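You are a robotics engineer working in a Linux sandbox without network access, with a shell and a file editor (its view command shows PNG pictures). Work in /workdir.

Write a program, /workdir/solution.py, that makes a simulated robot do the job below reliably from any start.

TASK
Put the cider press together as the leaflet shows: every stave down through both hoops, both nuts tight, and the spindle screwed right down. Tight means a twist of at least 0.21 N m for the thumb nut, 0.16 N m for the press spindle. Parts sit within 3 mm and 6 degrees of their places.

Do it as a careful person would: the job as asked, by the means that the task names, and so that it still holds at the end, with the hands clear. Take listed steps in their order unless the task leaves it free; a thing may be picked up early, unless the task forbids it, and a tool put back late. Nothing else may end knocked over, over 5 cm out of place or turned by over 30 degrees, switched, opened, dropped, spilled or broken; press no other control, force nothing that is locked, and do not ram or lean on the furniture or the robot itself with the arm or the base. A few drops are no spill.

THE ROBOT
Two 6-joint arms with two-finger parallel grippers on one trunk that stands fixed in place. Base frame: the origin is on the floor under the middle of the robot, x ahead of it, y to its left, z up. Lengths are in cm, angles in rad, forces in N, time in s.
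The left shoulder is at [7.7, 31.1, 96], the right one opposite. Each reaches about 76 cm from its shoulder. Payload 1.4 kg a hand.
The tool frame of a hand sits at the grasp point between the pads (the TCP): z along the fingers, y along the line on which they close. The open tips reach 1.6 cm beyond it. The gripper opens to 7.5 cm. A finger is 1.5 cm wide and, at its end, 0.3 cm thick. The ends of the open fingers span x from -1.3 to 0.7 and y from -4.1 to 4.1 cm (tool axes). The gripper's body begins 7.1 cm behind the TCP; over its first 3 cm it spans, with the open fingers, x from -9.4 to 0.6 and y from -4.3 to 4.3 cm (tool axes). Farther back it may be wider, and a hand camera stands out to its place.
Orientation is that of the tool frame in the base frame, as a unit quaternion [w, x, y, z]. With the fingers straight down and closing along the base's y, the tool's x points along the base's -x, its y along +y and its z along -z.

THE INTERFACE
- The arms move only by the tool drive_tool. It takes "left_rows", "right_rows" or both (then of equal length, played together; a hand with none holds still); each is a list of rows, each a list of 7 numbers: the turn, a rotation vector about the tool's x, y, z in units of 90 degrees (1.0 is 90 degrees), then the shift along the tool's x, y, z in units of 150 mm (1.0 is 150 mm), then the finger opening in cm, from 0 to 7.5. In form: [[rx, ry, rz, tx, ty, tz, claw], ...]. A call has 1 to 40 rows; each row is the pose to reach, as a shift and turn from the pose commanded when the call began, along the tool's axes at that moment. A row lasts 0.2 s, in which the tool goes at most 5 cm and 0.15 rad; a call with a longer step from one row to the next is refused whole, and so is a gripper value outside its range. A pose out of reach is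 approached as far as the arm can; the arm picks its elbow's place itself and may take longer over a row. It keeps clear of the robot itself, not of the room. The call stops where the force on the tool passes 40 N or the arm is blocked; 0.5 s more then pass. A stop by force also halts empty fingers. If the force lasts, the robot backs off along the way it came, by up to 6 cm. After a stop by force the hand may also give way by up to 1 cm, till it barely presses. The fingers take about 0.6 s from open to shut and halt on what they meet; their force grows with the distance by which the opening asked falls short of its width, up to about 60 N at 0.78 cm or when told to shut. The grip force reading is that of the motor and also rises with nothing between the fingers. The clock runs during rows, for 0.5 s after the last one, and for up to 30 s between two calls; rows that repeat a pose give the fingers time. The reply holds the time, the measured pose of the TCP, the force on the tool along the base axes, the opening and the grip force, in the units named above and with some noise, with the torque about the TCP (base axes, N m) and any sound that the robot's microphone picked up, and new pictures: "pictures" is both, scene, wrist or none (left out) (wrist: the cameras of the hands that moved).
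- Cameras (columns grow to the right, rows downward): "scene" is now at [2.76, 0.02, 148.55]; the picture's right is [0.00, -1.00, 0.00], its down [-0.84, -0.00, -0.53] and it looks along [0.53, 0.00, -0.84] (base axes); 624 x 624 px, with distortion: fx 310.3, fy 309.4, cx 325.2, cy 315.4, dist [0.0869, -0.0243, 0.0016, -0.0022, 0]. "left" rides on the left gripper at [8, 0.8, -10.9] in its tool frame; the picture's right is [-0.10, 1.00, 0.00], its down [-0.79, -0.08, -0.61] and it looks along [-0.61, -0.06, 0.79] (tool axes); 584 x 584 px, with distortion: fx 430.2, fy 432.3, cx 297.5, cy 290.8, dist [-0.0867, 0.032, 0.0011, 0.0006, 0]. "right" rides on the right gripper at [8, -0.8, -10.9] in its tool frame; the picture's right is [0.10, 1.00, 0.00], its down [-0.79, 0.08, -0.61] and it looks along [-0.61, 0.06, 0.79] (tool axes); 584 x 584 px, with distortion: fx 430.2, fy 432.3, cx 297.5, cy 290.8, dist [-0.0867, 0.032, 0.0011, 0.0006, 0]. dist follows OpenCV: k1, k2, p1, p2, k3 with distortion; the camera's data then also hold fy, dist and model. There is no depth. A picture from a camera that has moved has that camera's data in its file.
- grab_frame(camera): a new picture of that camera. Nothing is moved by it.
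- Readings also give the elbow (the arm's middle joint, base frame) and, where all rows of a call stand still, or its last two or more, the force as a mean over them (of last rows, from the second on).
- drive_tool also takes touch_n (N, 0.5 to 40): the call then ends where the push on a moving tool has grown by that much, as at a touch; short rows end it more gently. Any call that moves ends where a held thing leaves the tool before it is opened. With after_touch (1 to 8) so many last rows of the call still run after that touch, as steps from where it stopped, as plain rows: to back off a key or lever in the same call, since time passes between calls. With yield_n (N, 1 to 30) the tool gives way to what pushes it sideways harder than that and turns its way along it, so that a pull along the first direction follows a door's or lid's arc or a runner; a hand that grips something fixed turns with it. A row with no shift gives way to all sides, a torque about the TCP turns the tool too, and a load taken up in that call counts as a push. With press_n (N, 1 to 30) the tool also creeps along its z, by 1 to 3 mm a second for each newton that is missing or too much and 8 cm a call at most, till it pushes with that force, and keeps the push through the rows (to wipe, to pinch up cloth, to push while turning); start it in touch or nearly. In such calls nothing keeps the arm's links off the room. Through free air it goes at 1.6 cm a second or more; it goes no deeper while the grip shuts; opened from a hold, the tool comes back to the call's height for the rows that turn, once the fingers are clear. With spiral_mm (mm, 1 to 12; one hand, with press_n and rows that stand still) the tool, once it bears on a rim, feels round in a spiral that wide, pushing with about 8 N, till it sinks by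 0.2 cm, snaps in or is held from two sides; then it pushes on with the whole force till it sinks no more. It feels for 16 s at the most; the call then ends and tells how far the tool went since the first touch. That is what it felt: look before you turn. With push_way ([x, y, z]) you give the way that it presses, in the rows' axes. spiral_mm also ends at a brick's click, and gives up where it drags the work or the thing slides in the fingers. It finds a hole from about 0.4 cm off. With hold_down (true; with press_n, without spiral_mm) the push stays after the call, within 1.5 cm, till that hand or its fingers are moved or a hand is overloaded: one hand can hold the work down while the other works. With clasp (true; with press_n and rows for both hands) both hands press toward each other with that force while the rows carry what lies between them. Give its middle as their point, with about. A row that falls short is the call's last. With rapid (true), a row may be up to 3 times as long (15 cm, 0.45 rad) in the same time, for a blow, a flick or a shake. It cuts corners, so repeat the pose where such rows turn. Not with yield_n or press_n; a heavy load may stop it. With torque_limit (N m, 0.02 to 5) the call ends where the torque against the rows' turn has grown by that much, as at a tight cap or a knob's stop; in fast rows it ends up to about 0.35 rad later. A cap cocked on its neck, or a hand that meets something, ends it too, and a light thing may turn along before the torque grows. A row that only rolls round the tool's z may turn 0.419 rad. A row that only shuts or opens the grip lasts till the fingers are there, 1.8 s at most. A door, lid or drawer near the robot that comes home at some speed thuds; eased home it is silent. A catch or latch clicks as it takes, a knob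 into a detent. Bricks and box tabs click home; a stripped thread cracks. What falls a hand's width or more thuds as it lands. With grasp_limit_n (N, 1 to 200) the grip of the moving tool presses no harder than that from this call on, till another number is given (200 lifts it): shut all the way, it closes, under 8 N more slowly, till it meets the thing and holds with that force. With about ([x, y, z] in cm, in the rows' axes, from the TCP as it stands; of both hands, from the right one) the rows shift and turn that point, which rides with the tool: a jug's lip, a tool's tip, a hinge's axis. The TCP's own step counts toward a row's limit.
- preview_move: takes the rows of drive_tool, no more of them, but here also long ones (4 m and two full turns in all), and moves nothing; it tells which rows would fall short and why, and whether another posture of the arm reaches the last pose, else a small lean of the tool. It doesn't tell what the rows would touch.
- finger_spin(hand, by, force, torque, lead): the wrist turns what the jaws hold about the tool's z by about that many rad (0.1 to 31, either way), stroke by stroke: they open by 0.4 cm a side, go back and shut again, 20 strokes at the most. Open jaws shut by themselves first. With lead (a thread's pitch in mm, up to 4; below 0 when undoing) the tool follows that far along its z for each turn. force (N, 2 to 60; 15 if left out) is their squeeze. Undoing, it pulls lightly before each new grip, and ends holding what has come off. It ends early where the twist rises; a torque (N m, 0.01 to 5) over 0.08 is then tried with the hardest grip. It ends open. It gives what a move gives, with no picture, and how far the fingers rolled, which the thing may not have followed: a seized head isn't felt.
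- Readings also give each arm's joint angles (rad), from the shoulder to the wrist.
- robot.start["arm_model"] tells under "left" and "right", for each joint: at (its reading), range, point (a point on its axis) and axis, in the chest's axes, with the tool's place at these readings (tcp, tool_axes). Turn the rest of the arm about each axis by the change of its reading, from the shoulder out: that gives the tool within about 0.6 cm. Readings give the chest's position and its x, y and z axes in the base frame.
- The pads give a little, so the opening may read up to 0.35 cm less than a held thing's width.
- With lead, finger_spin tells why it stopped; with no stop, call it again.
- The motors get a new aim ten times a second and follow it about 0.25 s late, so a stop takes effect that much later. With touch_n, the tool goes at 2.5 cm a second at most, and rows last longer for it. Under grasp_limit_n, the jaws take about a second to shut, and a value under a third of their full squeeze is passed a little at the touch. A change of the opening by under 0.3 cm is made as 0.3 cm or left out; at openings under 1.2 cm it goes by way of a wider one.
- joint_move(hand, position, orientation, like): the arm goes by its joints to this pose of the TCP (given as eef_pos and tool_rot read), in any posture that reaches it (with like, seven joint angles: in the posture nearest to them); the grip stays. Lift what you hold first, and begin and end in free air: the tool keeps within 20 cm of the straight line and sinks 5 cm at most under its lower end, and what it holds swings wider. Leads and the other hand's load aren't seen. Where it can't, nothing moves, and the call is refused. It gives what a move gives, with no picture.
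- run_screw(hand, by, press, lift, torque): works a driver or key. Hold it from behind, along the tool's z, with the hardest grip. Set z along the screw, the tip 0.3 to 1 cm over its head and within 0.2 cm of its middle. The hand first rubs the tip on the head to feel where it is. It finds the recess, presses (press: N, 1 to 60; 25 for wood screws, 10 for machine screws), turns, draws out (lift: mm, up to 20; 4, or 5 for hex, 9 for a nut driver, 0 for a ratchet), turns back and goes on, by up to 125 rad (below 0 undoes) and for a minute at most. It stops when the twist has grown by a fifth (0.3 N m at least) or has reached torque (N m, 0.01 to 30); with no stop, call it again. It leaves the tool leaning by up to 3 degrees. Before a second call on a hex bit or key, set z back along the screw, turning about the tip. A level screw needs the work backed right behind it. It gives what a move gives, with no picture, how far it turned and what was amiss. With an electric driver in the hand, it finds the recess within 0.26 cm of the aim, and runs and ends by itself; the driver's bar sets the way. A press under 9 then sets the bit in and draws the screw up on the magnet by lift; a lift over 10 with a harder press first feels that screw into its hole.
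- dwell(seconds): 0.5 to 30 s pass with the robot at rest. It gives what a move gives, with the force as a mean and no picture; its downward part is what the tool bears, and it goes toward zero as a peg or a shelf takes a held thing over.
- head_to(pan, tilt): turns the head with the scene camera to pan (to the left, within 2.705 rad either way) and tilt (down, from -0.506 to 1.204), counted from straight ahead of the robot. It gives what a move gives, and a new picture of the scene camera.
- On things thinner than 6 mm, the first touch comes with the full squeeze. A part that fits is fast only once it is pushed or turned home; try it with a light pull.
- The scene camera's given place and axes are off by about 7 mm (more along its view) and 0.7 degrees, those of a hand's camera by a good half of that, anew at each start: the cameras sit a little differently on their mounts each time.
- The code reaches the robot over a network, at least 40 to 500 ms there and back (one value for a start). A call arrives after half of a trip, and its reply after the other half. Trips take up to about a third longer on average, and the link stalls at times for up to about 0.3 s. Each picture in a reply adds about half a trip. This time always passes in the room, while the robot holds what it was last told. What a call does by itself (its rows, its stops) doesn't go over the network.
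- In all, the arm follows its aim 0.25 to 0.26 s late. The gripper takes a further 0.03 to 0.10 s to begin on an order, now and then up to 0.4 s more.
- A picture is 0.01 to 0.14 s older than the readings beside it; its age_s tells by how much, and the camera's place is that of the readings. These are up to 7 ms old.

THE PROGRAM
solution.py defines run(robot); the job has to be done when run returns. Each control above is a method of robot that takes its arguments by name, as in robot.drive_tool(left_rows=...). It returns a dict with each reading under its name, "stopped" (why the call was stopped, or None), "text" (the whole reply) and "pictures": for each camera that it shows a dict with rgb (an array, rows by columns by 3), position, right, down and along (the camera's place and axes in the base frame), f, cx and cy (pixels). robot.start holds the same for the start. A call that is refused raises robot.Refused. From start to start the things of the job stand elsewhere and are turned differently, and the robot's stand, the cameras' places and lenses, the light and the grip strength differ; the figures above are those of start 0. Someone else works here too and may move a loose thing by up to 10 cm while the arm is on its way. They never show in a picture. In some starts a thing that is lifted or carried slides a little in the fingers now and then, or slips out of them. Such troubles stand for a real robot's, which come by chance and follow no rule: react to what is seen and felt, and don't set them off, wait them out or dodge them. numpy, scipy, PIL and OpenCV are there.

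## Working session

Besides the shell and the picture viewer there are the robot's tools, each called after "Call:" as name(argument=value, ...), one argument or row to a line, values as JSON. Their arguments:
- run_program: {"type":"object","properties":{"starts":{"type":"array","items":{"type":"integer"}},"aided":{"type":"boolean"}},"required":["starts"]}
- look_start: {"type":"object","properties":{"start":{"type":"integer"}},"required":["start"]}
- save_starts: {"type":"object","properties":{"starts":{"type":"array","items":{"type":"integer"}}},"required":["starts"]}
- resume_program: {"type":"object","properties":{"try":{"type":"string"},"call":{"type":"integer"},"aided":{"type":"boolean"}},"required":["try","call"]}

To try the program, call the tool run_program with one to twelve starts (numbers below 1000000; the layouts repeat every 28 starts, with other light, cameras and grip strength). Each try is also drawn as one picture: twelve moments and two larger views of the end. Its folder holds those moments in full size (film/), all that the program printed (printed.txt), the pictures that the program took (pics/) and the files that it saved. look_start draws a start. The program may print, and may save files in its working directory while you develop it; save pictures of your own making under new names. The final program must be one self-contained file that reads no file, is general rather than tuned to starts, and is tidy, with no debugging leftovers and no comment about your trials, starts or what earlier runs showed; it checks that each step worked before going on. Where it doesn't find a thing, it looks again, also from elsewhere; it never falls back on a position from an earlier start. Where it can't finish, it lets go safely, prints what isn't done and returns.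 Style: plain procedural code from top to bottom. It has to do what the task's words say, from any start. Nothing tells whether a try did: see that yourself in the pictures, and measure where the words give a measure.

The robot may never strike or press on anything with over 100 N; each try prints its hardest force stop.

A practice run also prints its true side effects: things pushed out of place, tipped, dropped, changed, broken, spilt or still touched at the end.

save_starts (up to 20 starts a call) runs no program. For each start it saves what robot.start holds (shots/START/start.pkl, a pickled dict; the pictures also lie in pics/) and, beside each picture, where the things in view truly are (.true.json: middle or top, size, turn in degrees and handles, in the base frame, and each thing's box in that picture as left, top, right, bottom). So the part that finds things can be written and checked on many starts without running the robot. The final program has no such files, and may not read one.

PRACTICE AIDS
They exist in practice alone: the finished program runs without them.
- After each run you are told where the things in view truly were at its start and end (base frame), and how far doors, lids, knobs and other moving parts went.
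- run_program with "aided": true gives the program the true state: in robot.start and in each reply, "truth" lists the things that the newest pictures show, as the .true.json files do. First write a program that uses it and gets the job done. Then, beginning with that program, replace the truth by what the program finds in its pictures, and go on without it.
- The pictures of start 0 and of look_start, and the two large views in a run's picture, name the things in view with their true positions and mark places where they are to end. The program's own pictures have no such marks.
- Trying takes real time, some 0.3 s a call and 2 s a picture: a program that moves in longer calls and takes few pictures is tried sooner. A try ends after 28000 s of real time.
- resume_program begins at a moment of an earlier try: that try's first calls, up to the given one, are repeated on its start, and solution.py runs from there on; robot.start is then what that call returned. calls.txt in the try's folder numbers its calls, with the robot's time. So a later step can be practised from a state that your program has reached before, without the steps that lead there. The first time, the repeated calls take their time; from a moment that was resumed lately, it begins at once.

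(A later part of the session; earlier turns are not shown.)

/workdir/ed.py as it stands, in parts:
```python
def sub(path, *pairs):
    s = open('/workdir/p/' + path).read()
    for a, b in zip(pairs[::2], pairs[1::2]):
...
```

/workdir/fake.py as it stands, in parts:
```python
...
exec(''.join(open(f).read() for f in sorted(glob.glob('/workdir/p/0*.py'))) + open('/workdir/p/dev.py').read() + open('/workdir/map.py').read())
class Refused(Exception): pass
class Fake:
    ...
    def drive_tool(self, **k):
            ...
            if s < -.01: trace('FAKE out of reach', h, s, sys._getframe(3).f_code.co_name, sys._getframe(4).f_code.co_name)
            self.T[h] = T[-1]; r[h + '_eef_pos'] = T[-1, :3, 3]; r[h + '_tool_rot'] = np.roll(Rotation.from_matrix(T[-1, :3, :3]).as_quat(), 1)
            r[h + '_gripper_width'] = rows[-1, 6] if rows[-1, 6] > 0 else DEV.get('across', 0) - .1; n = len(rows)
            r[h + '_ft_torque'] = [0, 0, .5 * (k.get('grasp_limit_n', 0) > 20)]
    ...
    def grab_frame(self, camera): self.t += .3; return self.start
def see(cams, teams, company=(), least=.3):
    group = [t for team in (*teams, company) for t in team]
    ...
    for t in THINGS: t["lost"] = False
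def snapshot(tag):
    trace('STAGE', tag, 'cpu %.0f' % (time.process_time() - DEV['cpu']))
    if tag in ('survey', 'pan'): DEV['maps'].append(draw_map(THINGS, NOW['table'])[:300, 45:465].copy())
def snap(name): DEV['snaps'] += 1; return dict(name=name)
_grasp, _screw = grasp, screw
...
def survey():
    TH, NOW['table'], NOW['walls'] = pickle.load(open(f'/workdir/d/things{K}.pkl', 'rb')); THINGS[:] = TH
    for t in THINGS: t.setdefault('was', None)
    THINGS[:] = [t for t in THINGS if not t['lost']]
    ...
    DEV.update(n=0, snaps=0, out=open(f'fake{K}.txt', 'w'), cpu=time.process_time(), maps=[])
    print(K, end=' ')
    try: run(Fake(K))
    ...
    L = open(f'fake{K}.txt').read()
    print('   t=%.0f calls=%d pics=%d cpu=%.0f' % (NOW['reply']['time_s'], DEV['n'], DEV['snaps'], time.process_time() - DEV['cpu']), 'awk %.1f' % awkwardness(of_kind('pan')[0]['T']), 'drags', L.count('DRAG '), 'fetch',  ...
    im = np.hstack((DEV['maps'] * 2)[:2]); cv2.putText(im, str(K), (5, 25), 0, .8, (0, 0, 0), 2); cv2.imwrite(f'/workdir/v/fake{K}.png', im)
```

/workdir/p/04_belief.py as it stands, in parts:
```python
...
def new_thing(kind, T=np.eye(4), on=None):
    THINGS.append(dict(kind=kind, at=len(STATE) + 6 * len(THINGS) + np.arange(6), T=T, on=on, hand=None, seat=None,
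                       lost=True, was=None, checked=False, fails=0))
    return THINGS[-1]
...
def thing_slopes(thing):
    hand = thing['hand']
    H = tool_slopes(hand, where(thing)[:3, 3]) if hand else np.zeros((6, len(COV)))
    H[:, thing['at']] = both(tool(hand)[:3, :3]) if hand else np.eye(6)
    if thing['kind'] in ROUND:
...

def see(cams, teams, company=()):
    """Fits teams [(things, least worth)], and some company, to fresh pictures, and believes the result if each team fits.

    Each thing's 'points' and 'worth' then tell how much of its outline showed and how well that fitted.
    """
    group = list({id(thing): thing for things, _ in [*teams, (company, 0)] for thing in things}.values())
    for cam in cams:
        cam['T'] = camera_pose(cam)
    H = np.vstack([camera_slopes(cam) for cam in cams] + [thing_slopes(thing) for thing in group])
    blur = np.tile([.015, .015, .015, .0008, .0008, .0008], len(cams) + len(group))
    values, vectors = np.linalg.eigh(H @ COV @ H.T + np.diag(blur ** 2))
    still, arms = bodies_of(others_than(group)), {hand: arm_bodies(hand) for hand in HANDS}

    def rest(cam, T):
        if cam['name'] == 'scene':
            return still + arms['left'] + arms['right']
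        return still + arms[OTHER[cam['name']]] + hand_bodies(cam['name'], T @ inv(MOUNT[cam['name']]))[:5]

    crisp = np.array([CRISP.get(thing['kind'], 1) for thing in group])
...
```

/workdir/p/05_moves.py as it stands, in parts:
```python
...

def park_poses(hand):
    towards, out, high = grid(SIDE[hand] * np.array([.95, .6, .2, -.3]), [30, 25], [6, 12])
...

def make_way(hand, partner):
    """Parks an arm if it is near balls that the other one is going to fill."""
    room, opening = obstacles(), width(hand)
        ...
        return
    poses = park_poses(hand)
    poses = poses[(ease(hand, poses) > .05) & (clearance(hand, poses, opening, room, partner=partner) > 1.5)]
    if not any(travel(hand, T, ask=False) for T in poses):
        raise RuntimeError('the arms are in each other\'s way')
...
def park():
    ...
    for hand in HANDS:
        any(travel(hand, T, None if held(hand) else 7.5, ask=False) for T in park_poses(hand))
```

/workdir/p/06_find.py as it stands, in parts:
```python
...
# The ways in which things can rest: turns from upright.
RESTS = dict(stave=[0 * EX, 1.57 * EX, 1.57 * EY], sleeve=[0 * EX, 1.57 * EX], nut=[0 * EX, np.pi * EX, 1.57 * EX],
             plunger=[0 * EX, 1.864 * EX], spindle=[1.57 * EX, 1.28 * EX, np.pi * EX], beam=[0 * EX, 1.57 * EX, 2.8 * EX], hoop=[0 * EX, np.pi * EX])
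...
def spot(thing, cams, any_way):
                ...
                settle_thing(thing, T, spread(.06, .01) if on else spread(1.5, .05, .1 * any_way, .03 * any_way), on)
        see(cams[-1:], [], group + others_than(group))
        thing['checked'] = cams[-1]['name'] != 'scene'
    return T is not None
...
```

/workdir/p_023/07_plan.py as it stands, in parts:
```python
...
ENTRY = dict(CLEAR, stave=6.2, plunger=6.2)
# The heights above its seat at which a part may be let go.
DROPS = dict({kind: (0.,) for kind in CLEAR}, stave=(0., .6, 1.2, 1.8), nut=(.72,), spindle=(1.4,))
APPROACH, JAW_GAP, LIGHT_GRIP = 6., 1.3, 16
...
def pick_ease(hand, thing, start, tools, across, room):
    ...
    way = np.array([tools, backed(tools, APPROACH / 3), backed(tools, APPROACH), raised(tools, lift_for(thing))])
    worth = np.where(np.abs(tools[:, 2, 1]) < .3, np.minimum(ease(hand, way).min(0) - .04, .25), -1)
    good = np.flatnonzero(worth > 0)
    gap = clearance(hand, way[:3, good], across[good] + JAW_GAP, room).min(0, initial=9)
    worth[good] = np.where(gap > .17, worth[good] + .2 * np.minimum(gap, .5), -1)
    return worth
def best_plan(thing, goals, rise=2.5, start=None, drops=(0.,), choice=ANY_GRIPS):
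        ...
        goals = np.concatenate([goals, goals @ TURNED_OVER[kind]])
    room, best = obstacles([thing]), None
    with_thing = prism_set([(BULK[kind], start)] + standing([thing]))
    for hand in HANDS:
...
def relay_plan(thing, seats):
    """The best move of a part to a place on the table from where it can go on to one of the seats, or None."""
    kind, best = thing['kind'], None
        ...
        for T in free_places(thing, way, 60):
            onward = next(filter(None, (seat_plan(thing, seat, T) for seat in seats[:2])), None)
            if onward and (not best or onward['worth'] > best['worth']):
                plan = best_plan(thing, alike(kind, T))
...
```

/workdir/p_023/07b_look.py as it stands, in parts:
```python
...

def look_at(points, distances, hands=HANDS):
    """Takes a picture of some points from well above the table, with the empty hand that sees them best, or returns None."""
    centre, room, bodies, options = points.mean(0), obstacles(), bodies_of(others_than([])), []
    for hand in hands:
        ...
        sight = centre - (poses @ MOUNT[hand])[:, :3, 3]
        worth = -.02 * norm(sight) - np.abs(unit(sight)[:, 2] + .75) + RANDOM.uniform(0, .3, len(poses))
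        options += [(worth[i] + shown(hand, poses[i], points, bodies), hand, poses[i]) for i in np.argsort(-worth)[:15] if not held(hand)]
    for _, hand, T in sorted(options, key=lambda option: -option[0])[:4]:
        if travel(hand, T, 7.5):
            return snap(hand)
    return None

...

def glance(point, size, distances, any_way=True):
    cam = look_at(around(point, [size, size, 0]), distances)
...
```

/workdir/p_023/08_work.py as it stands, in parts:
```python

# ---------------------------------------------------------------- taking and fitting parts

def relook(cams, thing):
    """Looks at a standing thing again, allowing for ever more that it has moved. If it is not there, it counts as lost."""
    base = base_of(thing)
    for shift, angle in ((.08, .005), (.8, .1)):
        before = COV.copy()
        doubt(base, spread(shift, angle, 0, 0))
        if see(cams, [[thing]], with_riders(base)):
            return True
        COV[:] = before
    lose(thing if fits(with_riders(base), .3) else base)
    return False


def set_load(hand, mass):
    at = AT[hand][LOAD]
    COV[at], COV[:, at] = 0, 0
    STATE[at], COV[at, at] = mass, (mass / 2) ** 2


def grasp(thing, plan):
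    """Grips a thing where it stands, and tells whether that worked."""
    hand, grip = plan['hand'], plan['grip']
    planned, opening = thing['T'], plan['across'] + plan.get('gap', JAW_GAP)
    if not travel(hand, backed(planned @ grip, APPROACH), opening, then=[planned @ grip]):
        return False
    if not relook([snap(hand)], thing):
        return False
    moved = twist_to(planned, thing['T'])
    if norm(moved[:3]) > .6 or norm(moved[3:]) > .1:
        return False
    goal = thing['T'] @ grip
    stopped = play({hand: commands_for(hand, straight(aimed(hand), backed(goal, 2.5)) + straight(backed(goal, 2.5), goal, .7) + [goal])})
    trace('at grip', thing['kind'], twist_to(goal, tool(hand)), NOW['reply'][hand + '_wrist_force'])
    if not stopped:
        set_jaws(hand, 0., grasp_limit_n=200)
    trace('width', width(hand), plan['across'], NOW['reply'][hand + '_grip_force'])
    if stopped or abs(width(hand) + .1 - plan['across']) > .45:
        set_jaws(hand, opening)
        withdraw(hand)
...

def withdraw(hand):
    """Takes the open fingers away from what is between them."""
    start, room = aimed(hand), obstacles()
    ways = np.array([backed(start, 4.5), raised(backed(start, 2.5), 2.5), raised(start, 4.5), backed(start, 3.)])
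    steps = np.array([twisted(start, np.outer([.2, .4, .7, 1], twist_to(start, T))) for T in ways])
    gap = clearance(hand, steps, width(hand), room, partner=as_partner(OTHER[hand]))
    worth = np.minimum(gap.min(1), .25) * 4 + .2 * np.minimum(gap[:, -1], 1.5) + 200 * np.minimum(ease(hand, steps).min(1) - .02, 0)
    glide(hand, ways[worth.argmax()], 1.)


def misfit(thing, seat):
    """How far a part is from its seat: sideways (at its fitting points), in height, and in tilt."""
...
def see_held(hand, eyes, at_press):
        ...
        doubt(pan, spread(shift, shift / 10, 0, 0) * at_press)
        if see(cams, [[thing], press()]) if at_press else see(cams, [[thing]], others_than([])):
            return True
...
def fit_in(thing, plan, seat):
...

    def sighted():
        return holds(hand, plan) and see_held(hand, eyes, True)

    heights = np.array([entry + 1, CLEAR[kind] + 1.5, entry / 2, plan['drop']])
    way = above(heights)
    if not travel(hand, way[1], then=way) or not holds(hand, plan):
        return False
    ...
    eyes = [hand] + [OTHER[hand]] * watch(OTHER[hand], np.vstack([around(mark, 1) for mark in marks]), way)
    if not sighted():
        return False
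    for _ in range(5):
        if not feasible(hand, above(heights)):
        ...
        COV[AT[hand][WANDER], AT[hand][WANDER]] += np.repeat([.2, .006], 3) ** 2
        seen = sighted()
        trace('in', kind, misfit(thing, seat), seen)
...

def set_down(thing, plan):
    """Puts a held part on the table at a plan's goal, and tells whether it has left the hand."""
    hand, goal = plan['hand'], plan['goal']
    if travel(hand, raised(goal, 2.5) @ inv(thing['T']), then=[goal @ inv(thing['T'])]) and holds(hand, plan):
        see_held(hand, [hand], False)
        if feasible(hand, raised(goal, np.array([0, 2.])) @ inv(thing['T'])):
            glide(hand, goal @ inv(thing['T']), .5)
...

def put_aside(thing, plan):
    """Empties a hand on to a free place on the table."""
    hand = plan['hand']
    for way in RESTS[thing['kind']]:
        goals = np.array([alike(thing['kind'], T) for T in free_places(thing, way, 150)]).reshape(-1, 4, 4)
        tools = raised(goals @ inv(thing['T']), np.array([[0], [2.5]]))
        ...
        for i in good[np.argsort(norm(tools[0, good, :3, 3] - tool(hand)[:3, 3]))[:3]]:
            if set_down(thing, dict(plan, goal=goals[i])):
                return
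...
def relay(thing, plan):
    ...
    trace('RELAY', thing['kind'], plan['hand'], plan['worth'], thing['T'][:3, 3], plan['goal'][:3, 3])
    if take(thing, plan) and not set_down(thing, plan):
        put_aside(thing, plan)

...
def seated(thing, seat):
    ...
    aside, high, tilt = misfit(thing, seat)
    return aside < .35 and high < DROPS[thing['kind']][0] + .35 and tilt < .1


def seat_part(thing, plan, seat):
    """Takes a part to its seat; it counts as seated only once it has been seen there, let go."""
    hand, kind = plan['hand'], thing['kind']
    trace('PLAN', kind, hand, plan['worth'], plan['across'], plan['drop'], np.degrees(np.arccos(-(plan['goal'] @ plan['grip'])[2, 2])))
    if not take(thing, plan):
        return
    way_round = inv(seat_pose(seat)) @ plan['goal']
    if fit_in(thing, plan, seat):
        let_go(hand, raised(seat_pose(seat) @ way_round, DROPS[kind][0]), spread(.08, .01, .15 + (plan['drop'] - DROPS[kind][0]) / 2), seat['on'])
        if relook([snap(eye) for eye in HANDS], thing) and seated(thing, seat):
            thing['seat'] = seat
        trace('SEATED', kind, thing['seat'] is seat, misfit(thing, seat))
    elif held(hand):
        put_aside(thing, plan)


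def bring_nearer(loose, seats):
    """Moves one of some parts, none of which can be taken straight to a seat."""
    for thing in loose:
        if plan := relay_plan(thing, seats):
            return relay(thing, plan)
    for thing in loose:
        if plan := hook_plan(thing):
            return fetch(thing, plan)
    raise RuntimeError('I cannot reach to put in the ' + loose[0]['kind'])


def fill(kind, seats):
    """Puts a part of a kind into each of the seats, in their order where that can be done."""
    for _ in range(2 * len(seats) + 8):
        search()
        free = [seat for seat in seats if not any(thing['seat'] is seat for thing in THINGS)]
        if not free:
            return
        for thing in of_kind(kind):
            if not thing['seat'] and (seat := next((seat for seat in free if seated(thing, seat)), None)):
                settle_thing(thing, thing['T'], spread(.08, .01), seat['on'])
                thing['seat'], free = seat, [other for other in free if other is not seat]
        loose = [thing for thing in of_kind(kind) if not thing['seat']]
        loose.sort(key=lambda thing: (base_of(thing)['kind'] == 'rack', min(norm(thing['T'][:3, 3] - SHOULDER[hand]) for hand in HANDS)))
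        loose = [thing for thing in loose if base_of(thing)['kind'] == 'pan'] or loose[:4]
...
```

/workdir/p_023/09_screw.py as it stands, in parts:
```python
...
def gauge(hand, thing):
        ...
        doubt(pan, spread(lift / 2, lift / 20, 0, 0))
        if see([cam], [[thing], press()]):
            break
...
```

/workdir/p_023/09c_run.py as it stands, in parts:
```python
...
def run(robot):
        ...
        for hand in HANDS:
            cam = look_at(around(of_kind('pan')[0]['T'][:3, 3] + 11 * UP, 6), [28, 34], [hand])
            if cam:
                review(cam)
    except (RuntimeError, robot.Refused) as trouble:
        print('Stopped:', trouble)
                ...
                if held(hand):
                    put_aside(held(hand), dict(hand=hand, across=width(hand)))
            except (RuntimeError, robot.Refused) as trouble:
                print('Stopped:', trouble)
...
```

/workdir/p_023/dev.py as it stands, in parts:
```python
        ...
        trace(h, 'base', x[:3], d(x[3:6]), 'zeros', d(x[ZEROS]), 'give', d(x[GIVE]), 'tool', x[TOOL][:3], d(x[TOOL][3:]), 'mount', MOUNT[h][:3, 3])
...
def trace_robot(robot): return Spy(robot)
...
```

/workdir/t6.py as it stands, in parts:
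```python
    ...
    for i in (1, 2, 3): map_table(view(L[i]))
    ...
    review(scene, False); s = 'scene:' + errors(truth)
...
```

```bash
cd /workdir && python - <<'E'
from ed import sub
sub('07b_look.py',
'''def look_at(points, distances, hands=HANDS):
    """Takes a picture of some points from well above the table, with the empty hand that sees them best, or returns None."""
''', '''def look_at(points, distances, hands=HANDS, unlike=()):
    """Takes a picture of some points from well above the table, with the empty hand that sees them best, or returns None.

    It is taken from another side than the pictures unlike.
    """
''',
"""RANDOM.uniform(0, .3, len(poses))
""", """RANDOM.uniform(0, .3, len(poses))
        for cam in unlike:
            worth += 1.5 * np.minimum(norm(unit(sight) - unit(centre - cam['T'][:3, 3])), .7)
""",
"            return snap(hand)\n", "            return review(snap(hand))\n")
s = open('/workdir/p/07b_look.py').read()
i = s.index('def glance')
s = s[:i] + '''def inspect(point, distances):
    """Searches a place from two sides for what is lost."""
    cams = []
    for _ in range(2):
        cams += filter(None, [look_at(around(point, [8, 8, 0]), distances, unlike=cams)])
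    for thing in lost_things() if cams else []:
        spot(thing, cams, True)


def sift(cam, any_way):
    """Searches a picture for what is lost. A part that may have fallen is then made sure of from two more sides."""
    for thing in lost_things() if cam else []:
        if thing['lost'] and spot(thing, [cam], any_way) and any_way and thing['kind'] in MASS:
            lose(thing)
            inspect(pivot(thing), [28, 35, 43])


def search(any_way=True):
    """Looks for what is lost: where it was, then with the head, then with the hands all over the table."""
    T, half = NOW['table']
    for distances in ([30, 38], [24, 34, 46]):
        for thing in lost_things():
            if thing['was'] and thing['lost'] and any_way:
                inspect(pivot(thing), distances)
            elif thing['was'] and thing['lost']:
                sift(look_at(around(pivot(thing), [8, 8, 0]), distances), False)
    for aside in (0, -.6, .6):
        if lost_things():
            park()
            sift(review(scan(heading(T[:3, 3]) + aside)), any_way)
    spots = carried(T, np.transpose(grid([-.75, -.25, .25], np.linspace(-1.1, 1.1, 8), [0])) * np.r_[half, 0])
    for point in sorted(spots, key=lambda p: min(norm(p - SHOULDER[hand]) for hand in HANDS)):
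        if lost_things():
            sift(look_at(around(point, [8, 8, 0]), [34, 42, 50]), any_way)
    if any(thing['kind'] in MASS or thing['kind'] in ('pan', 'rack') for thing in lost_things()):
        raise RuntimeError('I cannot find the ' + ', '.join(thing['kind'] for thing in lost_things()))


def survey():
    """Finds the table and everything on it, and learns on the way how the arms and cameras are off."""
    for kind in ('leaflet', 'pan', 'rack'):
        new_thing(kind)
    for x, y in zip(*grid(np.arange(-2, 3) * 4.6, [-2.6, 2.6])):
        new_thing('stave', pose(p=[x, y, .6]), of_kind('rack')[0])
    for kind in ('hoop', 'beam', 'plunger', 'block', 'spindle', 'sleeve', 'sleeve', 'nut', 'nut'):
        new_thing(kind)
    park()
    for towards in (0, 1, -1):
        if NOW['table'] is None:
            map_table(scan(towards))
    if NOW['table'] is None:
        raise RuntimeError('I cannot find the table')
    for aside in (.7, -.7, 0):
        cam = scan(heading(NOW['table'][0][:3, 3]) + aside)
        map_table(cam)
    sift(cam, False)
    for hand in HANDS:
        start, cams = MOUNT[hand], []
        for towards in heading(NOW['table'][0][:3, 3] - SHOULDER[hand]) + SIDE[hand] * np.array([.35, -.15, .85, 1.35]):
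            T = pose(leaning(towards, .4), SHOULDER[hand] + turn(UP, towards)[:, 0] * 30 + UP * 10)
            if travel(hand, T, 7.5):
                cams.append(snap(hand))
                fit_mount(cams, start)
                sift(review(cams[-1]), False)
    for _ in range(2):
        search(False)
        for thing in others_than([]):
            if not thing['checked'] and not thing['on'] and thing['kind'] != 'leaflet':
                sift(look_at(around(pivot(thing), [4, 4, 0]), [28, 36, 44]), False)
    search(False)
'''
open('/workdir/p/07b_look.py', 'w').write(s)
sub('05_moves.py',
"""        any(travel(hand, T, None if held(hand) else 7.5, ask=False) for T in park_poses(hand))""",
"""        poses = park_poses(hand)
        if norm(twist_to(poses[0], tool(hand))) > 1:
            any(travel(hand, T, None if held(hand) else 7.5, ask=False) for T in poses)""")
sub('07_plan.py',
"""DROPS = dict({kind: (0.,) for kind in CLEAR}, stave=(0., .6, 1.2, 1.8), nut=(.72,), spindle=(1.4,))""",
"""DROPS = dict({kind: (0.,) for kind in CLEAR}, stave=(0., .6, 1.2, 1.8), beam=(1.9,), **{kind: (z,) for kind, z in THREAD_TOP.items()})""",
"""# The heights above its seat at which a part may be let go.
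""", """# How far above its seat a threaded part meets its thread.
THREAD_TOP = dict(nut=.72, spindle=1.4)
# The heights above its seat at which a part may be let go. The beam slides down by itself: in the grip it would tip and jam.
""",
"""    room, best = obstacles([thing]), None
    with_thing""", """    cost = cost + RANDOM.uniform(0, .15 * thing['fails'], len(cost)) + .1 * thing['fails']
    room, best = obstacles([thing]), None
    with_thing""")
sub('09_screw.py', "DROPS[kind][0]", "THREAD_TOP[kind]", "see([cam], [[thing], press()])", "see([cam], [([thing], .33), (press(), .33)])")
s = open('/workdir/p/08_work.py').read()
s = '''

# ---------------------------------------------------------------- taking and fitting parts

def relook(cams, thing, least=.33):
    """Looks at a standing thing again, allowing for ever more that it has moved. If it is not there, it counts as lost."""
    base = base_of(thing)
    for shift, angle, astray, worth in ((.08, .005, 0, least), (.8, .1, 0, .33), (.08, .005, base is not thing, .42)):
        before = COV.copy()
        doubt(base, spread(shift, angle, 0, 0))
        doubt(thing, astray * spread(.6, .1))
        if see(cams, [([thing], worth), (with_riders(base), .33)]):
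            return True
        COV[:] = before
    lose(thing if fits(with_riders(base), .3) else base)
    return False


def grasp(thing, plan):
    """Grips a thing where it stands, and tells whether that worked."""
    hand, grip = plan['hand'], plan['grip']
    planned, opening = thing['T'], plan['across'] + plan.get('gap', JAW_GAP)
    if not travel(hand, backed(planned @ grip, APPROACH), opening, then=[planned @ grip]):
        return False
    # A stave stands out little against the others in the rack.
    if not relook([snap(hand)], thing, .18 if base_of(thing)['kind'] == 'rack' else .33):
        return False
    moved = twist_to(planned, thing['T'])
    if norm(moved[:3]) > .6 or norm(moved[3:]) > .1:
        return False
    goal = thing['T'] @ grip
    stopped = play({hand: commands_for(hand, straight(aimed(hand), backed(goal, 2.5)) + straight(backed(goal, 2.5), goal, .7) + [goal])})
    trace('at grip', thing['kind'], twist_to(goal, tool(hand)), NOW['reply'][hand + '_wrist_force'])
    if not stopped:
        set_jaws(hand, 0., grasp_limit_n=200)
    trace('width', width(hand), plan['across'], NOW['reply'][hand + '_grip_force'])
    if stopped or abs(width(hand) + .1 - plan['across']) > .45:
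        set_jaws(hand, opening)
        withdraw(hand)
        lose(thing)
        return False
    return True


def take(thing, plan):
    """Grips a part and lifts it. Tells whether that worked."""
    if not grasp(thing, plan):
        return False
    hand, grip = plan['hand'], plan['grip']
    lift, off = lift_for(thing), twist_to(np.eye(4), inv(tool(hand)) @ thing['T'] @ grip) * [1, 0, 1, 0, 1, 0]
    settle_thing(thing, twisted(np.eye(4), off) @ inv(grip), spread(.12, .025), hand=hand)
    thing.update(seat=None, across=width(hand) + .1)
    set_load(hand, MASS[thing['kind']])
    glide(hand, raised(aimed(hand), lift), 1.)
    return True


def let_go(hand, T, cov, on=None):
    """Opens the hand, believing its load to come to rest at T, and draws back."""
    thing, opening = held(hand), width(hand) + .8
    set_jaws(hand, opening)
    settle_thing(thing, T, cov, on)
    set_load(hand, 0.)
    withdraw(hand)


''' + s[s.index('def withdraw'):]
open('/workdir/p/08_work.py', 'w').write(s)
sub('08_work.py',
"see(cams, [[thing], press()]) if at_press else see(cams, [[thing]], others_than([]))",
"see(cams, [([thing], .33), (press(), .33)]) if at_press else see(cams, [([thing], .33)], others_than([]))",
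"""    def sighted():
        return holds(hand, plan) and see_held(hand, eyes, True)

""", "",
"if not travel(hand, way[1], then=way) or not holds(hand, plan):", "if not travel(hand, way[1], then=way):",
"""    if not sighted():
        return False
    for _ in range(5):""", """    if not see_held(hand, eyes, True):
        return False
    for _ in range(5):""",
"        if not sighted():\n", "        if not see_held(hand, eyes, True):\n",
"seen = sighted()", "seen = see_held(hand, eyes, True)",
"""            if not stopped:
                return holds(hand, plan)
        if not held(hand):
            return False
""", """            if not stopped and misfit(thing, seat)[1] < plan['drop'] + .55:
                return True
""",
" and holds(hand, plan):\n        see_held(hand, [hand], False)", ":\n        see_held(hand, [hand], False)",
"""    hand = plan['hand']
    for way in RESTS[thing['kind']]:
        goals""", """    hand = thing['hand']
    for way in RESTS[thing['kind']]:
        goals""",
"def put_aside(thing, plan):", "def put_aside(thing):",
"set_down(thing, dict(plan, goal=goals[i]))", "set_down(thing, goals[i])",
'''def set_down(thing, plan):
    """Puts a held part on the table at a plan's goal, and tells whether it has left the hand."""
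    hand, goal = plan['hand'], plan['goal']
''', '''def set_down(thing, goal):
    """Puts a held part on the table, and tells whether it has left the hand."""
    hand = thing['hand']
''',
"""    if take(thing, plan) and not set_down(thing, plan):
        put_aside(thing, plan)""", """    try:
        if take(thing, plan) and not set_down(thing, plan['goal']):
            put_aside(thing)
    except InterruptedError as mishap:
        print('Looking again:', mishap)""",
"high < DROPS[thing['kind']][0] + .35", "high < THREAD_TOP.get(thing['kind'], 0) + .35")
s = open('/workdir/p/08_work.py').read()
s = s[:s.index('def seat_part')] + '''def seat_part(thing, plan, seat):
    """Takes a part to its seat, lets go, and looks where it has come to rest."""
    hand, kind = plan['hand'], thing['kind']
    trace('PLAN', kind, hand, plan['worth'], plan['across'], plan['drop'], np.degrees(np.arccos(-(plan['goal'] @ plan['grip'])[2, 2])))
    way_round = inv(seat_pose(seat)) @ plan['goal']
    try:
        if take(thing, plan) and fit_in(thing, plan, seat):
            let_go(hand, raised(seat_pose(seat) @ way_round, THREAD_TOP.get(kind, 0.)), spread(.08, .01, .5, .03), seat['on'])
            relook([snap(eye) for eye in HANDS], thing)
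            trace('SEATED', kind, not thing['lost'] and seated(thing, seat), misfit(thing, seat))
        elif held(hand):
            put_aside(thing)
    except InterruptedError as mishap:
        print('Looking again:', mishap)


def bring_nearer(loose, seats):
    """Moves one of some parts, none of which can be taken straight to a seat."""
    for planner, move in ((lambda thing: relay_plan(thing, seats), relay), (lambda thing: relay_plan(thing, []), relay), (hook_plan, fetch)):
        for thing in loose:
            if plan := planner(thing):
                return move(thing, plan)
    # What is believed of them may be off, so they are looked for afresh.
    for thing in loose:
        if thing['fails'] > 3:
            raise RuntimeError('I cannot reach to put in the ' + thing['kind'])
        thing['fails'] += 2
        lose(thing)


def fill(kind, seats):
    """Puts a part of a kind into each of the seats, in their order where that can be done."""
    for _ in range(2 * len(seats) + 12):
        search()
        for seat in seats:
            for thing in of_kind(kind):
                if not thing['seat'] and seated(thing, seat) and not any(other['seat'] is seat for other in THINGS):
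                    settle_thing(thing, thing['T'], spread(.06, .01), seat['on'])
                    thing['seat'] = seat
        free = [seat for seat in seats if not any(thing['seat'] is seat for thing in THINGS)]
        if not free:
            return
        loose = [thing for thing in of_kind(kind) if not thing['seat']]
        loose.sort(key=lambda thing: (base_of(thing)['kind'] == 'rack', min(norm(thing['T'][:3, 3] - SHOULDER[hand]) for hand in HANDS)))
        loose = [thing for thing in loose if base_of(thing)['kind'] == 'pan'] or loose[:4]
        for seat in free:
            plans = [(plan, thing) for thing in loose if (plan := seat_plan(thing, seat))]
            if plans:
                plan, thing = max(plans, key=lambda item: item[0]['worth'])
                seat_part(thing, plan, seat)
                thing['fails'] += 1
                break
        else:
            bring_nearer(loose, free)
    raise RuntimeError('the ' + kind + ' does not go in')
'''
open('/workdir/p/08_work.py', 'w').write(s)
sub('04_belief.py', "checked=False, fails=0", "checked=False, tries=0")
for f in ('07_plan.py', '08_work.py'):
    s = open('/workdir/p/' + f).read().replace("'fails'", "'tries'"); open('/workdir/p/' + f, 'w').write(s)
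sub('09c_run.py',
"""            cam = look_at(around(of_kind('pan')[0]['T'][:3, 3] + 11 * UP, 6), [28, 34], [hand])
            if cam:
                review(cam)
""", """            look_at(around(of_kind('pan')[0]['T'][:3, 3] + 11 * UP, 6), [28, 34], [hand])
""",
"""                    put_aside(held(hand), dict(hand=hand, across=width(hand)))
            except (RuntimeError, robot.Refused) as trouble:""", """                    put_aside(held(hand))
            except (RuntimeError, InterruptedError, robot.Refused) as trouble:""")
sub('dev.py', "def trace_spot(kind, T, like, edges): DEV.setdefault('spots', []).append((kind, T, like, edges)); trace('    spot', kind, T[:3, 3], '%.0f' % np.degrees(heading(T[:3, 0])), like, edges)",
"""def trace_spot(kind, T, like, edges, propped, gap, possible):
    DEV.setdefault('spots', []).append((kind, T, like, edges, propped, possible)); trace('    spot', kind, carried(T, [MIDDLE.get(kind, [0, 0, 0])])[0], 'yaw %.0f tilt %.0f' % (np.degrees(heading(T[:3, 0])), np.degrees(np.arccos(np.clip(T[2, 2], -1, 1)))), like, edges, 'P' * propped, gap, '' if possible else 'no')
def trace_views(thing, cams, any_way):
    if any_way and DEV['save']:
        DEV['views'] = DEV.get('views', 0) + 1; trace('  VIEWS', DEV['views'], thing['kind'], [c['name'] for c in cams], [(t['centre'], t.get('tilt')) for t in DEV.get('last_truth', []) if NAMES.get(t['name']) == thing['kind'] and (thing['kind'] != 'stave' or t.get('tilt', 0) > 3)])
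        pickle.dump(dict(cams=[{k: v.astype(np.uint8) if k == 'rgb' else v for k, v in c.items() if k not in ('planes', 'looks', 'signs')} for c in cams], index=[t is thing for t in THINGS].index(True), truth=DEV.get('last_truth'),
                         NOW={k: v for k, v in NOW.items() if k not in ('robot', 'reply')}, reply={k: v for k, v in NOW['reply'].items() if k != 'pictures'}, STATE=STATE, COV=COV, THINGS=THINGS, MOUNT=MOUNT), open('views%d.pkl' % DEV['views'], 'wb'))""")
E
grep -n "holds\|glance\|review(" p/0*.py
```

```text
p/06_find.py:224:def review(cam):
p/07b_look.py:38:            return review(snap(hand))
p/07b_look.py:101:            sift(review(scan(heading(T[:3, 3]) + aside)), any_way)
p/07b_look.py:135:                sift(review(cams[-1]), False)
```

```bash
cd /workdir && python - <<'E'
from ed import sub
sub('06_find.py', "nut=[0 * EX, np.pi * EX, 1.57 * EX]", "nut=[0 * EX, 1.57 * EX, np.pi * EX]",
"""        see(cams[-1:], [], group + others_than(group))
""", """        if norm(twist_to(cams[-1]['T'], camera_pose(cams[-1]))) < .5:
            see(cams[-1:], [], group + others_than(group))
""")
sub('05_moves.py', """    if ask:
        make_way(""", """    if not held(hand) and clearance(hand, tool(hand), widest, obstacles()) < .3:
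        withdraw(hand)
    if ask:
        make_way(""",
'''def park_poses(hand):''', '''def withdraw(hand):
    """Takes the fingers away from what is between or beside them."""
    start, room = aimed(hand), obstacles()
    ways = np.array([backed(start, 4.5), raised(backed(start, 2.5), 2.5), raised(start, 4.5), backed(start, 3.)])
    steps = np.array([twisted(start, np.outer([.2, .4, .7, 1], twist_to(start, T))) for T in ways])
    gap = clearance(hand, steps, width(hand), room, partner=as_partner(OTHER[hand]))
    worth = np.minimum(gap.min(1), .25) * 4 + .2 * np.minimum(gap[:, -1], 1.5) + 200 * np.minimum(ease(hand, steps).min(1) - .02, 0)
    glide(hand, ways[worth.argmax()], 1.)


def park_poses(hand):''')
s = open('/workdir/p/08_work.py').read()
s = s[:s.index('def withdraw')] + s[s.index('def misfit'):]
open('/workdir/p/08_work.py', 'w').write(s)
sub('08_work.py', '''    for planner, move in ((lambda thing: relay_plan(thing, seats), relay), (lambda thing: relay_plan(thing, []), relay), (hook_plan, fetch)):
        for thing in loose:
            if plan := planner(thing):
                return move(thing, plan)
    # What is believed of them may be off, so they are looked for afresh.
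    for thing in loose:
        if thing['tries'] > 3:
            raise RuntimeError('I cannot reach to put in the ' + thing['kind'])
        thing['tries'] += 2
        lose(thing)
''', '''    thing = min(loose, key=lambda thing: thing['tries'])
    thing['tries'] += 1
    if thing['tries'] > 9:
        raise RuntimeError('I cannot reach to put in the ' + thing['kind'])
    if plan := relay_plan(thing, seats) or relay_plan(thing, []):
        relay(thing, plan)
    elif plan := hook_plan(thing):
        fetch(thing, plan)
    elif not thing['on']:
        lose(thing)
''', '''"""Moves one of some parts, none of which can be taken straight to a seat."""''',
'''"""Moves one of some parts, none of which can be taken straight to a seat, or else has it looked for afresh."""''')
sub('07_plan.py', """            onward = next(filter(None, (seat_plan(thing, seat, T) for seat in seats[:2])), None)
""", """            onward = next(filter(None, (seat_plan(thing, seat, T) for seat in seats[:2])), None) if seats else dict(worth=9)
""", '''from where it can go on to one of the seats, or None."""''', '''from where it can go on to one of the seats, if any are given, or None."""''')
s = open('fake.py').read()
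s = s[:s.index('def see(')] + '''def see(cams, teams, company=()):
    group = [t for team, _ in [*teams, (company, 0)] for t in team]
    for t in group: t.update(worth=.6, points=50)
    return True
def review(cam): return cam
def scan(towards): return dict(name='scene')
def spot(thing, cams, any_way):
    if thing.pop('fell', False):
        ways = RESTS[thing['kind']]; room = known_room()
        for k in range(3000):
            p = pivot(thing) * [1, 1, 0] + RNG.normal(0, 3 + k / 200, 3) * [1, 1, 0]; p[2] = floor_under(p[None])[0]
            T = resting(thing['kind'], ways[RNG.integers(len(ways)) * (thing['kind'] != 'hoop')], p, RNG.uniform(0, 6.3)); P = carried(T, SKIN[thing['kind']])
            if gaps(P, 0., room).min() > -.1 and inland(P).min() > 0: break
        thing['T'] = T; trace('FELL', thing['kind'], T[:3, 3], 'tilt', np.degrees(np.arccos(T[2, 2])), 'gap', gaps(P + UP, 0., room).min())
    elif thing['was']: thing['on'] = thing['was'][1]
    for t in with_riders(thing): t['lost'] = False
    return True
''' + s[s.index('def snapshot'):]
s = s.replace("def snap(name): DEV['snaps'] += 1; return dict(name=name)", "def snap(name): DEV['snaps'] += 1; return dict(name=name, T=tool(name) @ MOUNT[name])")
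s = s.replace("            self.T[h] = T[-1];", "            slip = held(h) and sys._getframe(3).f_code.co_name == 'travel' and RNG.random() < SLIP\n            if slip: T = T[:RNG.integers(2, len(T) + 1)]; held(h)['fell'] = True; r['stopped'] = 'left the tool'\n            self.T[h] = T[-1];")
s = s.replace("else DEV.get('across', 0) - .1;", "else (DEV.get('across', 0) - .1) * (not slip);")
s = s.replace("class Refused", "SLIP = float(os.environ.get('SLIP', 0)); SEED = int(os.environ.get('SEED', 0))\nclass Refused")
s = s.replace("    for t in THINGS: t.setdefault('was', None)", "    for t in THINGS: t.setdefault('was', None); t['tries'] = 0")
s = s.replace("    print(K, end=' ')", "    print(K, end=' '); RNG = np.random.default_rng(K + 100 * SEED); RANDOM = np.random.default_rng(SEED)")
s = s.replace("'reach', L.count('FAKE')", "'fell', [l.split()[3] for l in L.splitlines() if 'FELL' in l], 'reach', L.count('FAKE')")
s = s.replace("def snapshot(tag):", "_print = print\ndef print(*a, **k):\n    if not str(a[0]).startswith(('Looking again', 'Not done')): _print(*a, **dict(k, end=k.get('end', '\\n' if 't=' in str(a[0]) or 'file' in k else ' ')))\ndef snapshot(tag):")
s = s.replace("    if tag in ('survey', 'pan'): DEV['maps']", "    if tag in ('survey', 'pan', 'end'): DEV['maps']").replace("np.hstack((DEV['maps'] * 2)[:2])", "np.hstack((DEV['maps'] * 3)[:3])")
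s = s.replace("    im = np.hstack((DEV", "    pickle.dump(dict(n=0, NOW={k: v for k, v in NOW.items() if k != 'robot'}, STATE=STATE, COV=COV, THINGS=THINGS, MOUNT=MOUNT, seats=DEV.get('seats')), open(f'end{K}.pkl', 'wb'))\n    im = np.hstack((DEV")
s = s.replace("    trace('STAGE', tag,", "    DEV['seats'] = NOW['seats'] or DEV.get('seats')\n    trace('STAGE', tag,")
open('fake.py', 'w').write(s)
s = open('t6.py').read().replace("review(scene, False)", "sift(scene, False)").replace("review(cam, False)", "sift(review(cam), False)").replace("e0 = L[2 if k == 11 else 3]; scene = view(e0);", "e0 = L[2 if k == 11 else 3]; scene = view(e0); add_colours(scene);").replace("    take_readings(e0['reply']); map_table(scene)\n", "    take_readings(e0['reply'])\n")
open('t6.py', 'w').write(s)
E
export OMP_NUM_THREADS=1; (timeout 560 python fake.py 0 4 7 > /tmp/f1.txt 2>&1 & timeout 560 python fake.py 26 11 14 > /tmp/f2.txt 2>&1; wait; cat /tmp/f1.txt /tmp/f2.txt)
```

```text
0 The press is put together.    t=1114 calls=389 pics=208 cpu=70 awk 6.3 drags 3 fetch 0 relays ['plunger', 'spindle', 'beam'] minworth 0.46 drops ['1.8', '1.8', '1.8', '1.2'] strokes ['150', '170', '150', '130'] fell [] reach 0
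4 Stopped: I cannot reach to put in the spindle    t=1024 calls=357 pics=207 cpu=435 awk 4.3 drags 4 fetch 0 relays ['plunger', 'beam'] minworth 0.43 drops ['1.2'] strokes ['160', '160', '160'] fell [] reach 0
26 The press is put together.    t=1076 calls=389 pics=210 cpu=78 awk 2.0 drags 3 fetch 0 relays ['hoop', 'plunger', 'beam'] minworth 0.47 drops ['1.8'] strokes ['200', '140', '200', '150'] fell [] reach 0
```

```bash
cd /workdir && export OMP_NUM_THREADS=1; grep -e clear -e DRAG -e RELAY f/fake4.txt | head -30; grep -e clear -e DRAG -e RELAY f/fake7.txt | head -30;  grep -e clear -e DRAG -e RELAY -e STAGE f/fake11.txt | head -40; python - <<'E'
import cv2, numpy as np
ims=[cv2.imread(f'/workdir/v/fake{k}.png') for k in (4,7,11,14)]
w=max(i.shape[1] for i in ims)
cv2.imwrite('/workdir/v/a.png', np.vstack([np.pad(i,((0,0),(0,w-i.shape[1]),(0,0))) for i in ims]))
E
```

```text
[2 7] DRAGS 24.49 ((-8.50 [-12.00 0.00]) (8.50 [-11.59 -3.11])) 6.95 (plunger)
[2 7] clear hoop False 0 0
[2 7] clear beam False 0 0
[2 7] clear plunger True 40 40
[2 7] RELAY plunger left 0.92 [43.59 -11.18 74.00] [53.37 50.64 74.00]
[10 30] clear spindle True 40 0
[10 30] clear sleeve False 0 0
[10 30] clear sleeve True 40 0
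[10 30] clear nut False 0 0
[10 30] clear nut False 0 0
[10 30] DRAG -8.50 [-12.00 0.00 0.00] (left 0.02)
[21 61] DRAG 8.50 [0.00 -3.00 0.00] (left 0.02)
[32 91] DRAG 8.50 [-12.00 0.00 0.00] (left 0.02)
[44 128] DRAG -8.50 [-0.78 2.90 0.00] (left 0.02)
[223 628] RELAY beam left 0.41 [71.13 40.06 73.99] [59.44 48.11 74.00]
[2 6] DRAGS 13.52 ((-8.50 [0.78 -2.90]) (8.50 [-2.33 8.69])) 7.12 ()
[2 6] clear hoop False 0 0
[2 6] clear beam False 0 0
[2 6] clear plunger False 0 0
[2 6] clear spindle True 40 0
[2 6] clear sleeve False 0 0
[2 6] clear sleeve False 0 0
[2 6] clear nut False 0 0
[2 6] clear nut False 0 0
[2 6] DRAG -8.50 [4.24 -4.24 0.00] (left 0.02)
[12 32] DRAG 8.50 [-6.00 10.39 0.00] (right 0.02)
[221 600] RELAY nut right 0.67 [49.77 -35.94 73.99] [49.54 -14.19 74.00]
[2 6] STAGE survey cpu 0
[2 6] DRAGS 6.30 () () ()
[2 6] clear hoop False 0 0
[2 6] clear beam False 0 0
[2 6] clear plunger False 0 0
[2 6] clear spindle False 0 0
[2 6] clear sleeve False 0 0
[2 6] clear sleeve True 40 0
[2 6] clear nut False 0 0
[2 6] clear nut False 0 0
[2 6] STAGE pan cpu 57
[14 42] STAGE hoop cpu 58
[144 464] STAGE stave cpu 66
[157 503] STAGE plunger cpu 67
```

View /workdir/v/a.png

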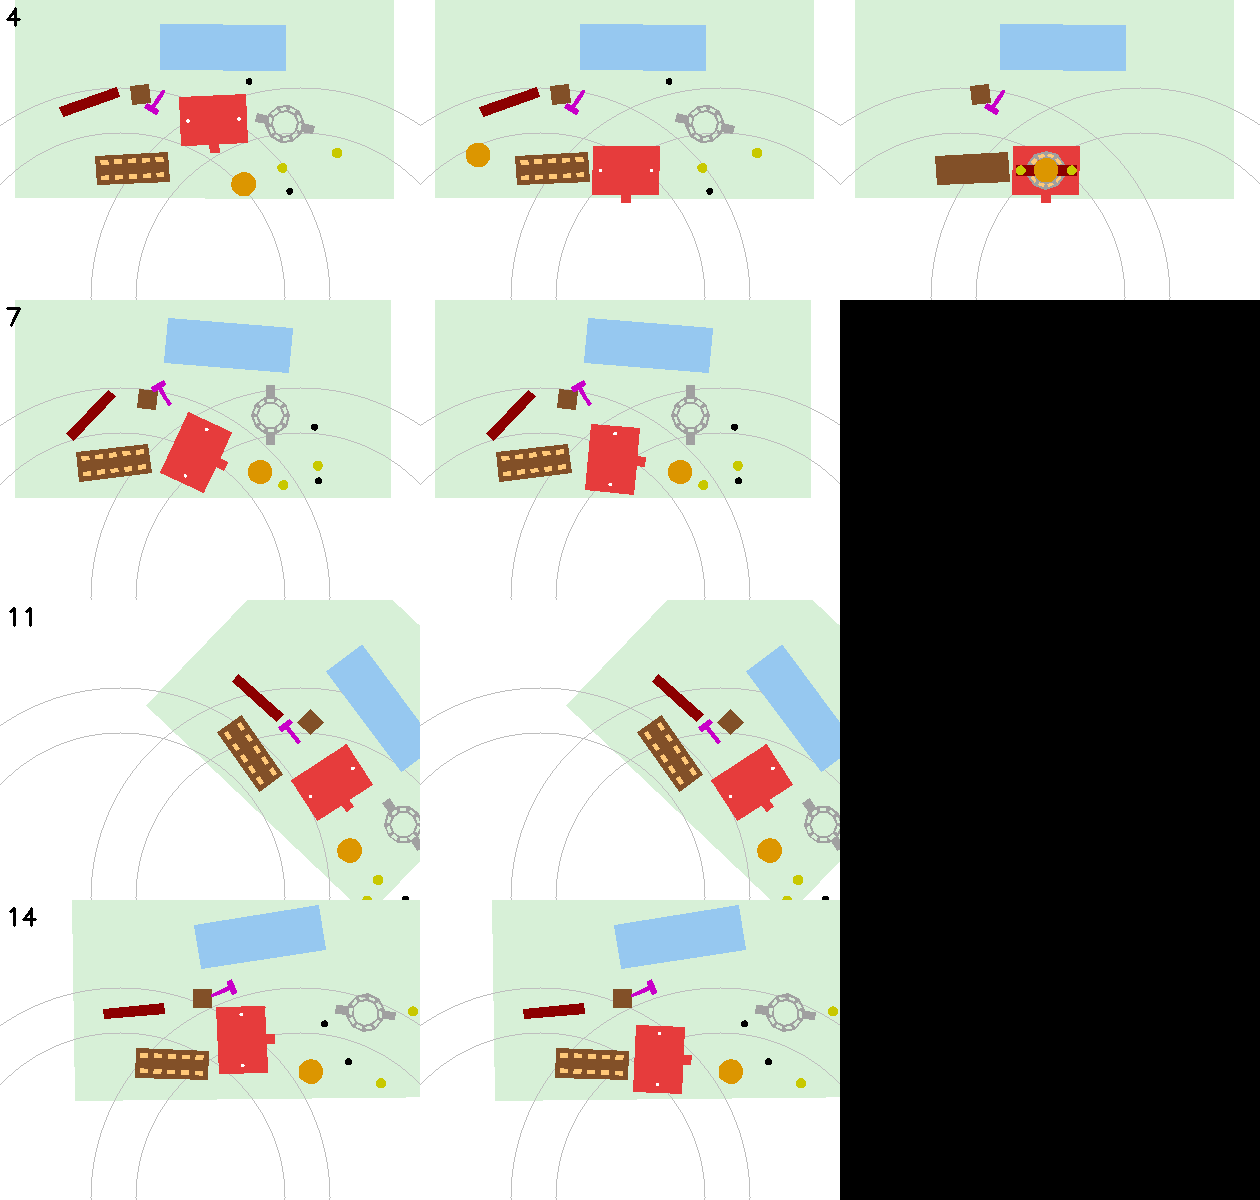

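```bash
cd /workdir && export OMP_NUM_THREADS=1; cat t10.py; python - <<'E'
import pickle, numpy as np
for k in range(28):
    TH, table, walls = pickle.load(open(f'/workdir/d/things{k}.pkl','rb'))
    print(k, (table[1]*2).round(), table[0][:2,3].round(), round(np.degrees(np.arctan2(table[0][1,0],table[0][0,0]))), [t['kind'] for t in TH if t['lost']], end=' | ')
E
```

```text
from off import *
load(0)
for k in range(28):
    TH, NOW['table'], NOW['walls'] = pickle.load(open(f'd/things{k}.pkl', 'rb')); THINGS[:] = [t for t in TH if not t['lost'] and t['kind'] not in ('stave', 'pan')]
    s = ''
    for t in THINGS:
        if t['kind'] in MASS:
            grip, across, cost = ANY_GRIPS[t['kind']]; r = []
            for room in (obstacles(), obstacles([o for o in THINGS if o is not t])):
                w = np.array([pick_ease(h, t, t['T'], t['T'] @ grip, across, room) for h in HANDS])
                r.append((w.max(), w[:, :len(GRIPS[t['kind']][0])].max()))
            d = min(norm((pivot(t) - SHOULDER[h])[:2]) for h in HANDS)
            if r[0][1] < .2: s += ' | %s d%.0f %.2f/%.2f alone %.2f/%.2f' % (t['kind'], d, *r[0], *r[1])
    print(k, s)
0 [ 79. 126.] [78. -7.] 1 [] | 1 [ 77. 126.] [79.  2.] -1 [] | 2 [ 77. 126.] [78.  2.] 0 [] | 3 [ 78. 126.] [68.  3.] 0 [] | 4 [ 78. 126.] [78.  2.] 0 [] | 5 [ 78. 125.] [68. -2.] 0 [] | 6 [ 80. 126.] [79. -8.] 0 [] | 7 [ 78. 125.] [78.  2.] 0 [] | 8 [ 78. 126.] [78.  2.] 0 [] | 9 [ 78. 126.] [78.  2.] 0 [] | 10 [ 79. 126.] [78. -9.] 0 [] | 11 [ 82. 102.] [ 65. -44.] -44 [] | 12 [ 77. 126.] [74. 17.] 0 [] | 13 [ 79. 125.] [68.  1.] -1 [] | 14 [ 79. 126.] [ 78. -18.] 1 [] | 15 [ 79. 126.] [78. -8.] 0 [] | 16 [ 78. 126.] [73. -3.] -1 [] | 17 [ 78. 126.] [78. -8.] -1 [] | 18 [ 79. 126.] [78. -7.] 0 [] | 19 [ 79. 125.] [64. -2.]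 0 [] | 20 [ 79. 126.] [74. -3.] 0 [] | 21 [ 79. 125.] [79. -8.] 0 [] | 22 [ 78. 126.] [62.  7.] 1 [] | 23 [ 78. 126.] [63. -3.] 1 [] | 24 [ 80. 126.] [74. -3.] 0 [] | 25 [ 79. 125.] [80.  6.] 0 [] | 26 [ 78. 125.] [72. 26.] 0 [] | 27 [ 79. 125.] [74.  8.] 0 [] | 
```

```bash
cd /workdir && export OMP_NUM_THREADS=1; python - <<'E'
import pickle, numpy as np
TH, table, walls = pickle.load(open('/workdir/d/things11.pkl','rb'))
T, half = table; T = T.copy(); T[:3,3] -= 12*T[:3,1]; half = np.array([half[0], 63.]); deep, wide = half
w = [(deep + 15, 0, 10, 150), (0, wide + 15, 150, 10), (0, -wide - 15, 150, 10)]
pickle.dump((TH, (T, half), [(np.array([[x, y, -74, 100, a, b, 0, 99] for x, y, a, b in w]), T)]), open('/workdir/d/things11.pkl','wb'))
from ed import sub
sub('07_plan.py', """    worth = np.where(np.abs(tools[:, 2, 1]) < .3, np.minimum(ease(hand, way).min(0) - .04, .25), -1)
""", """    worth = np.minimum(ease(hand, way).min(0) - .04, .25)
""", """worth[good] + .2 * np.minimum(gap, .5), -1)""", """(worth[good] + .2 * np.minimum(gap, .5)) * (1 - .5 * np.abs(tools[good, 2, 1])), -1)""")
E
sed -i "s/t\['lost'\] and t\['kind'\] not in ('stave', 'pan')\]/t['lost'] and t['kind'] not in ('stave', 'pan')]; [t.update(was=None, tries=0) for t in THINGS]/" t10.py; time python t10.py
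```

```text
0  | beam d64 0.30/-0.26 alone 0.30/-0.26
1  | beam d67 0.29/-0.26 alone 0.30/-0.26
2 
3  | spindle d61 0.35/-0.03 alone 0.35/0.24
4  | beam d66 0.30/-0.26 alone 0.30/-0.26 | spindle d65 -0.00/-0.00 alone 0.35/0.35 | sleeve d74 -0.01/-0.01 alone 0.10/0.10
5 
6 
7  | spindle d70 0.30/-0.03 alone 0.30/-0.03
8  | spindle d64 0.35/-0.26 alone 0.35/-0.26
9  | hoop d71 -0.01/-0.05 alone -0.01/-0.05 | beam d57 0.32/-0.26 alone 0.32/-0.26
10  | beam d66 0.30/-0.04 alone 0.30/-0.04
11  | beam d68 0.30/-0.02 alone 0.32/0.20
12 
13 
14  | beam d62 0.30/-0.26 alone 0.30/-0.26 | spindle d73 0.20/-0.00 alone 0.20/-0.00 | nut d72 -0.00/-0.00 alone -0.00/-0.00
15 
16  | beam d69 0.30/-0.03 alone 0.30/-0.03
17  | beam d63 0.30/-0.18 alone 0.32/-0.18 | sleeve d69 -0.00/-0.00 alone 0.35/0.35
18  | beam d68 0.32/0.12 alone 0.32/0.12
19 
20 
21  | beam d70 0.29/-0.26 alone 0.29/-0.26
22 
23 
24  | beam d53 0.32/-0.04 alone 0.32/-0.04
25  | beam d67 0.30/-0.26 alone 0.30/-0.26
26  | beam d71 0.09/-0.26 alone 0.09/-0.26
27 
real	0m56.761s
user	0m54.684s
sys	0m1.810s
```

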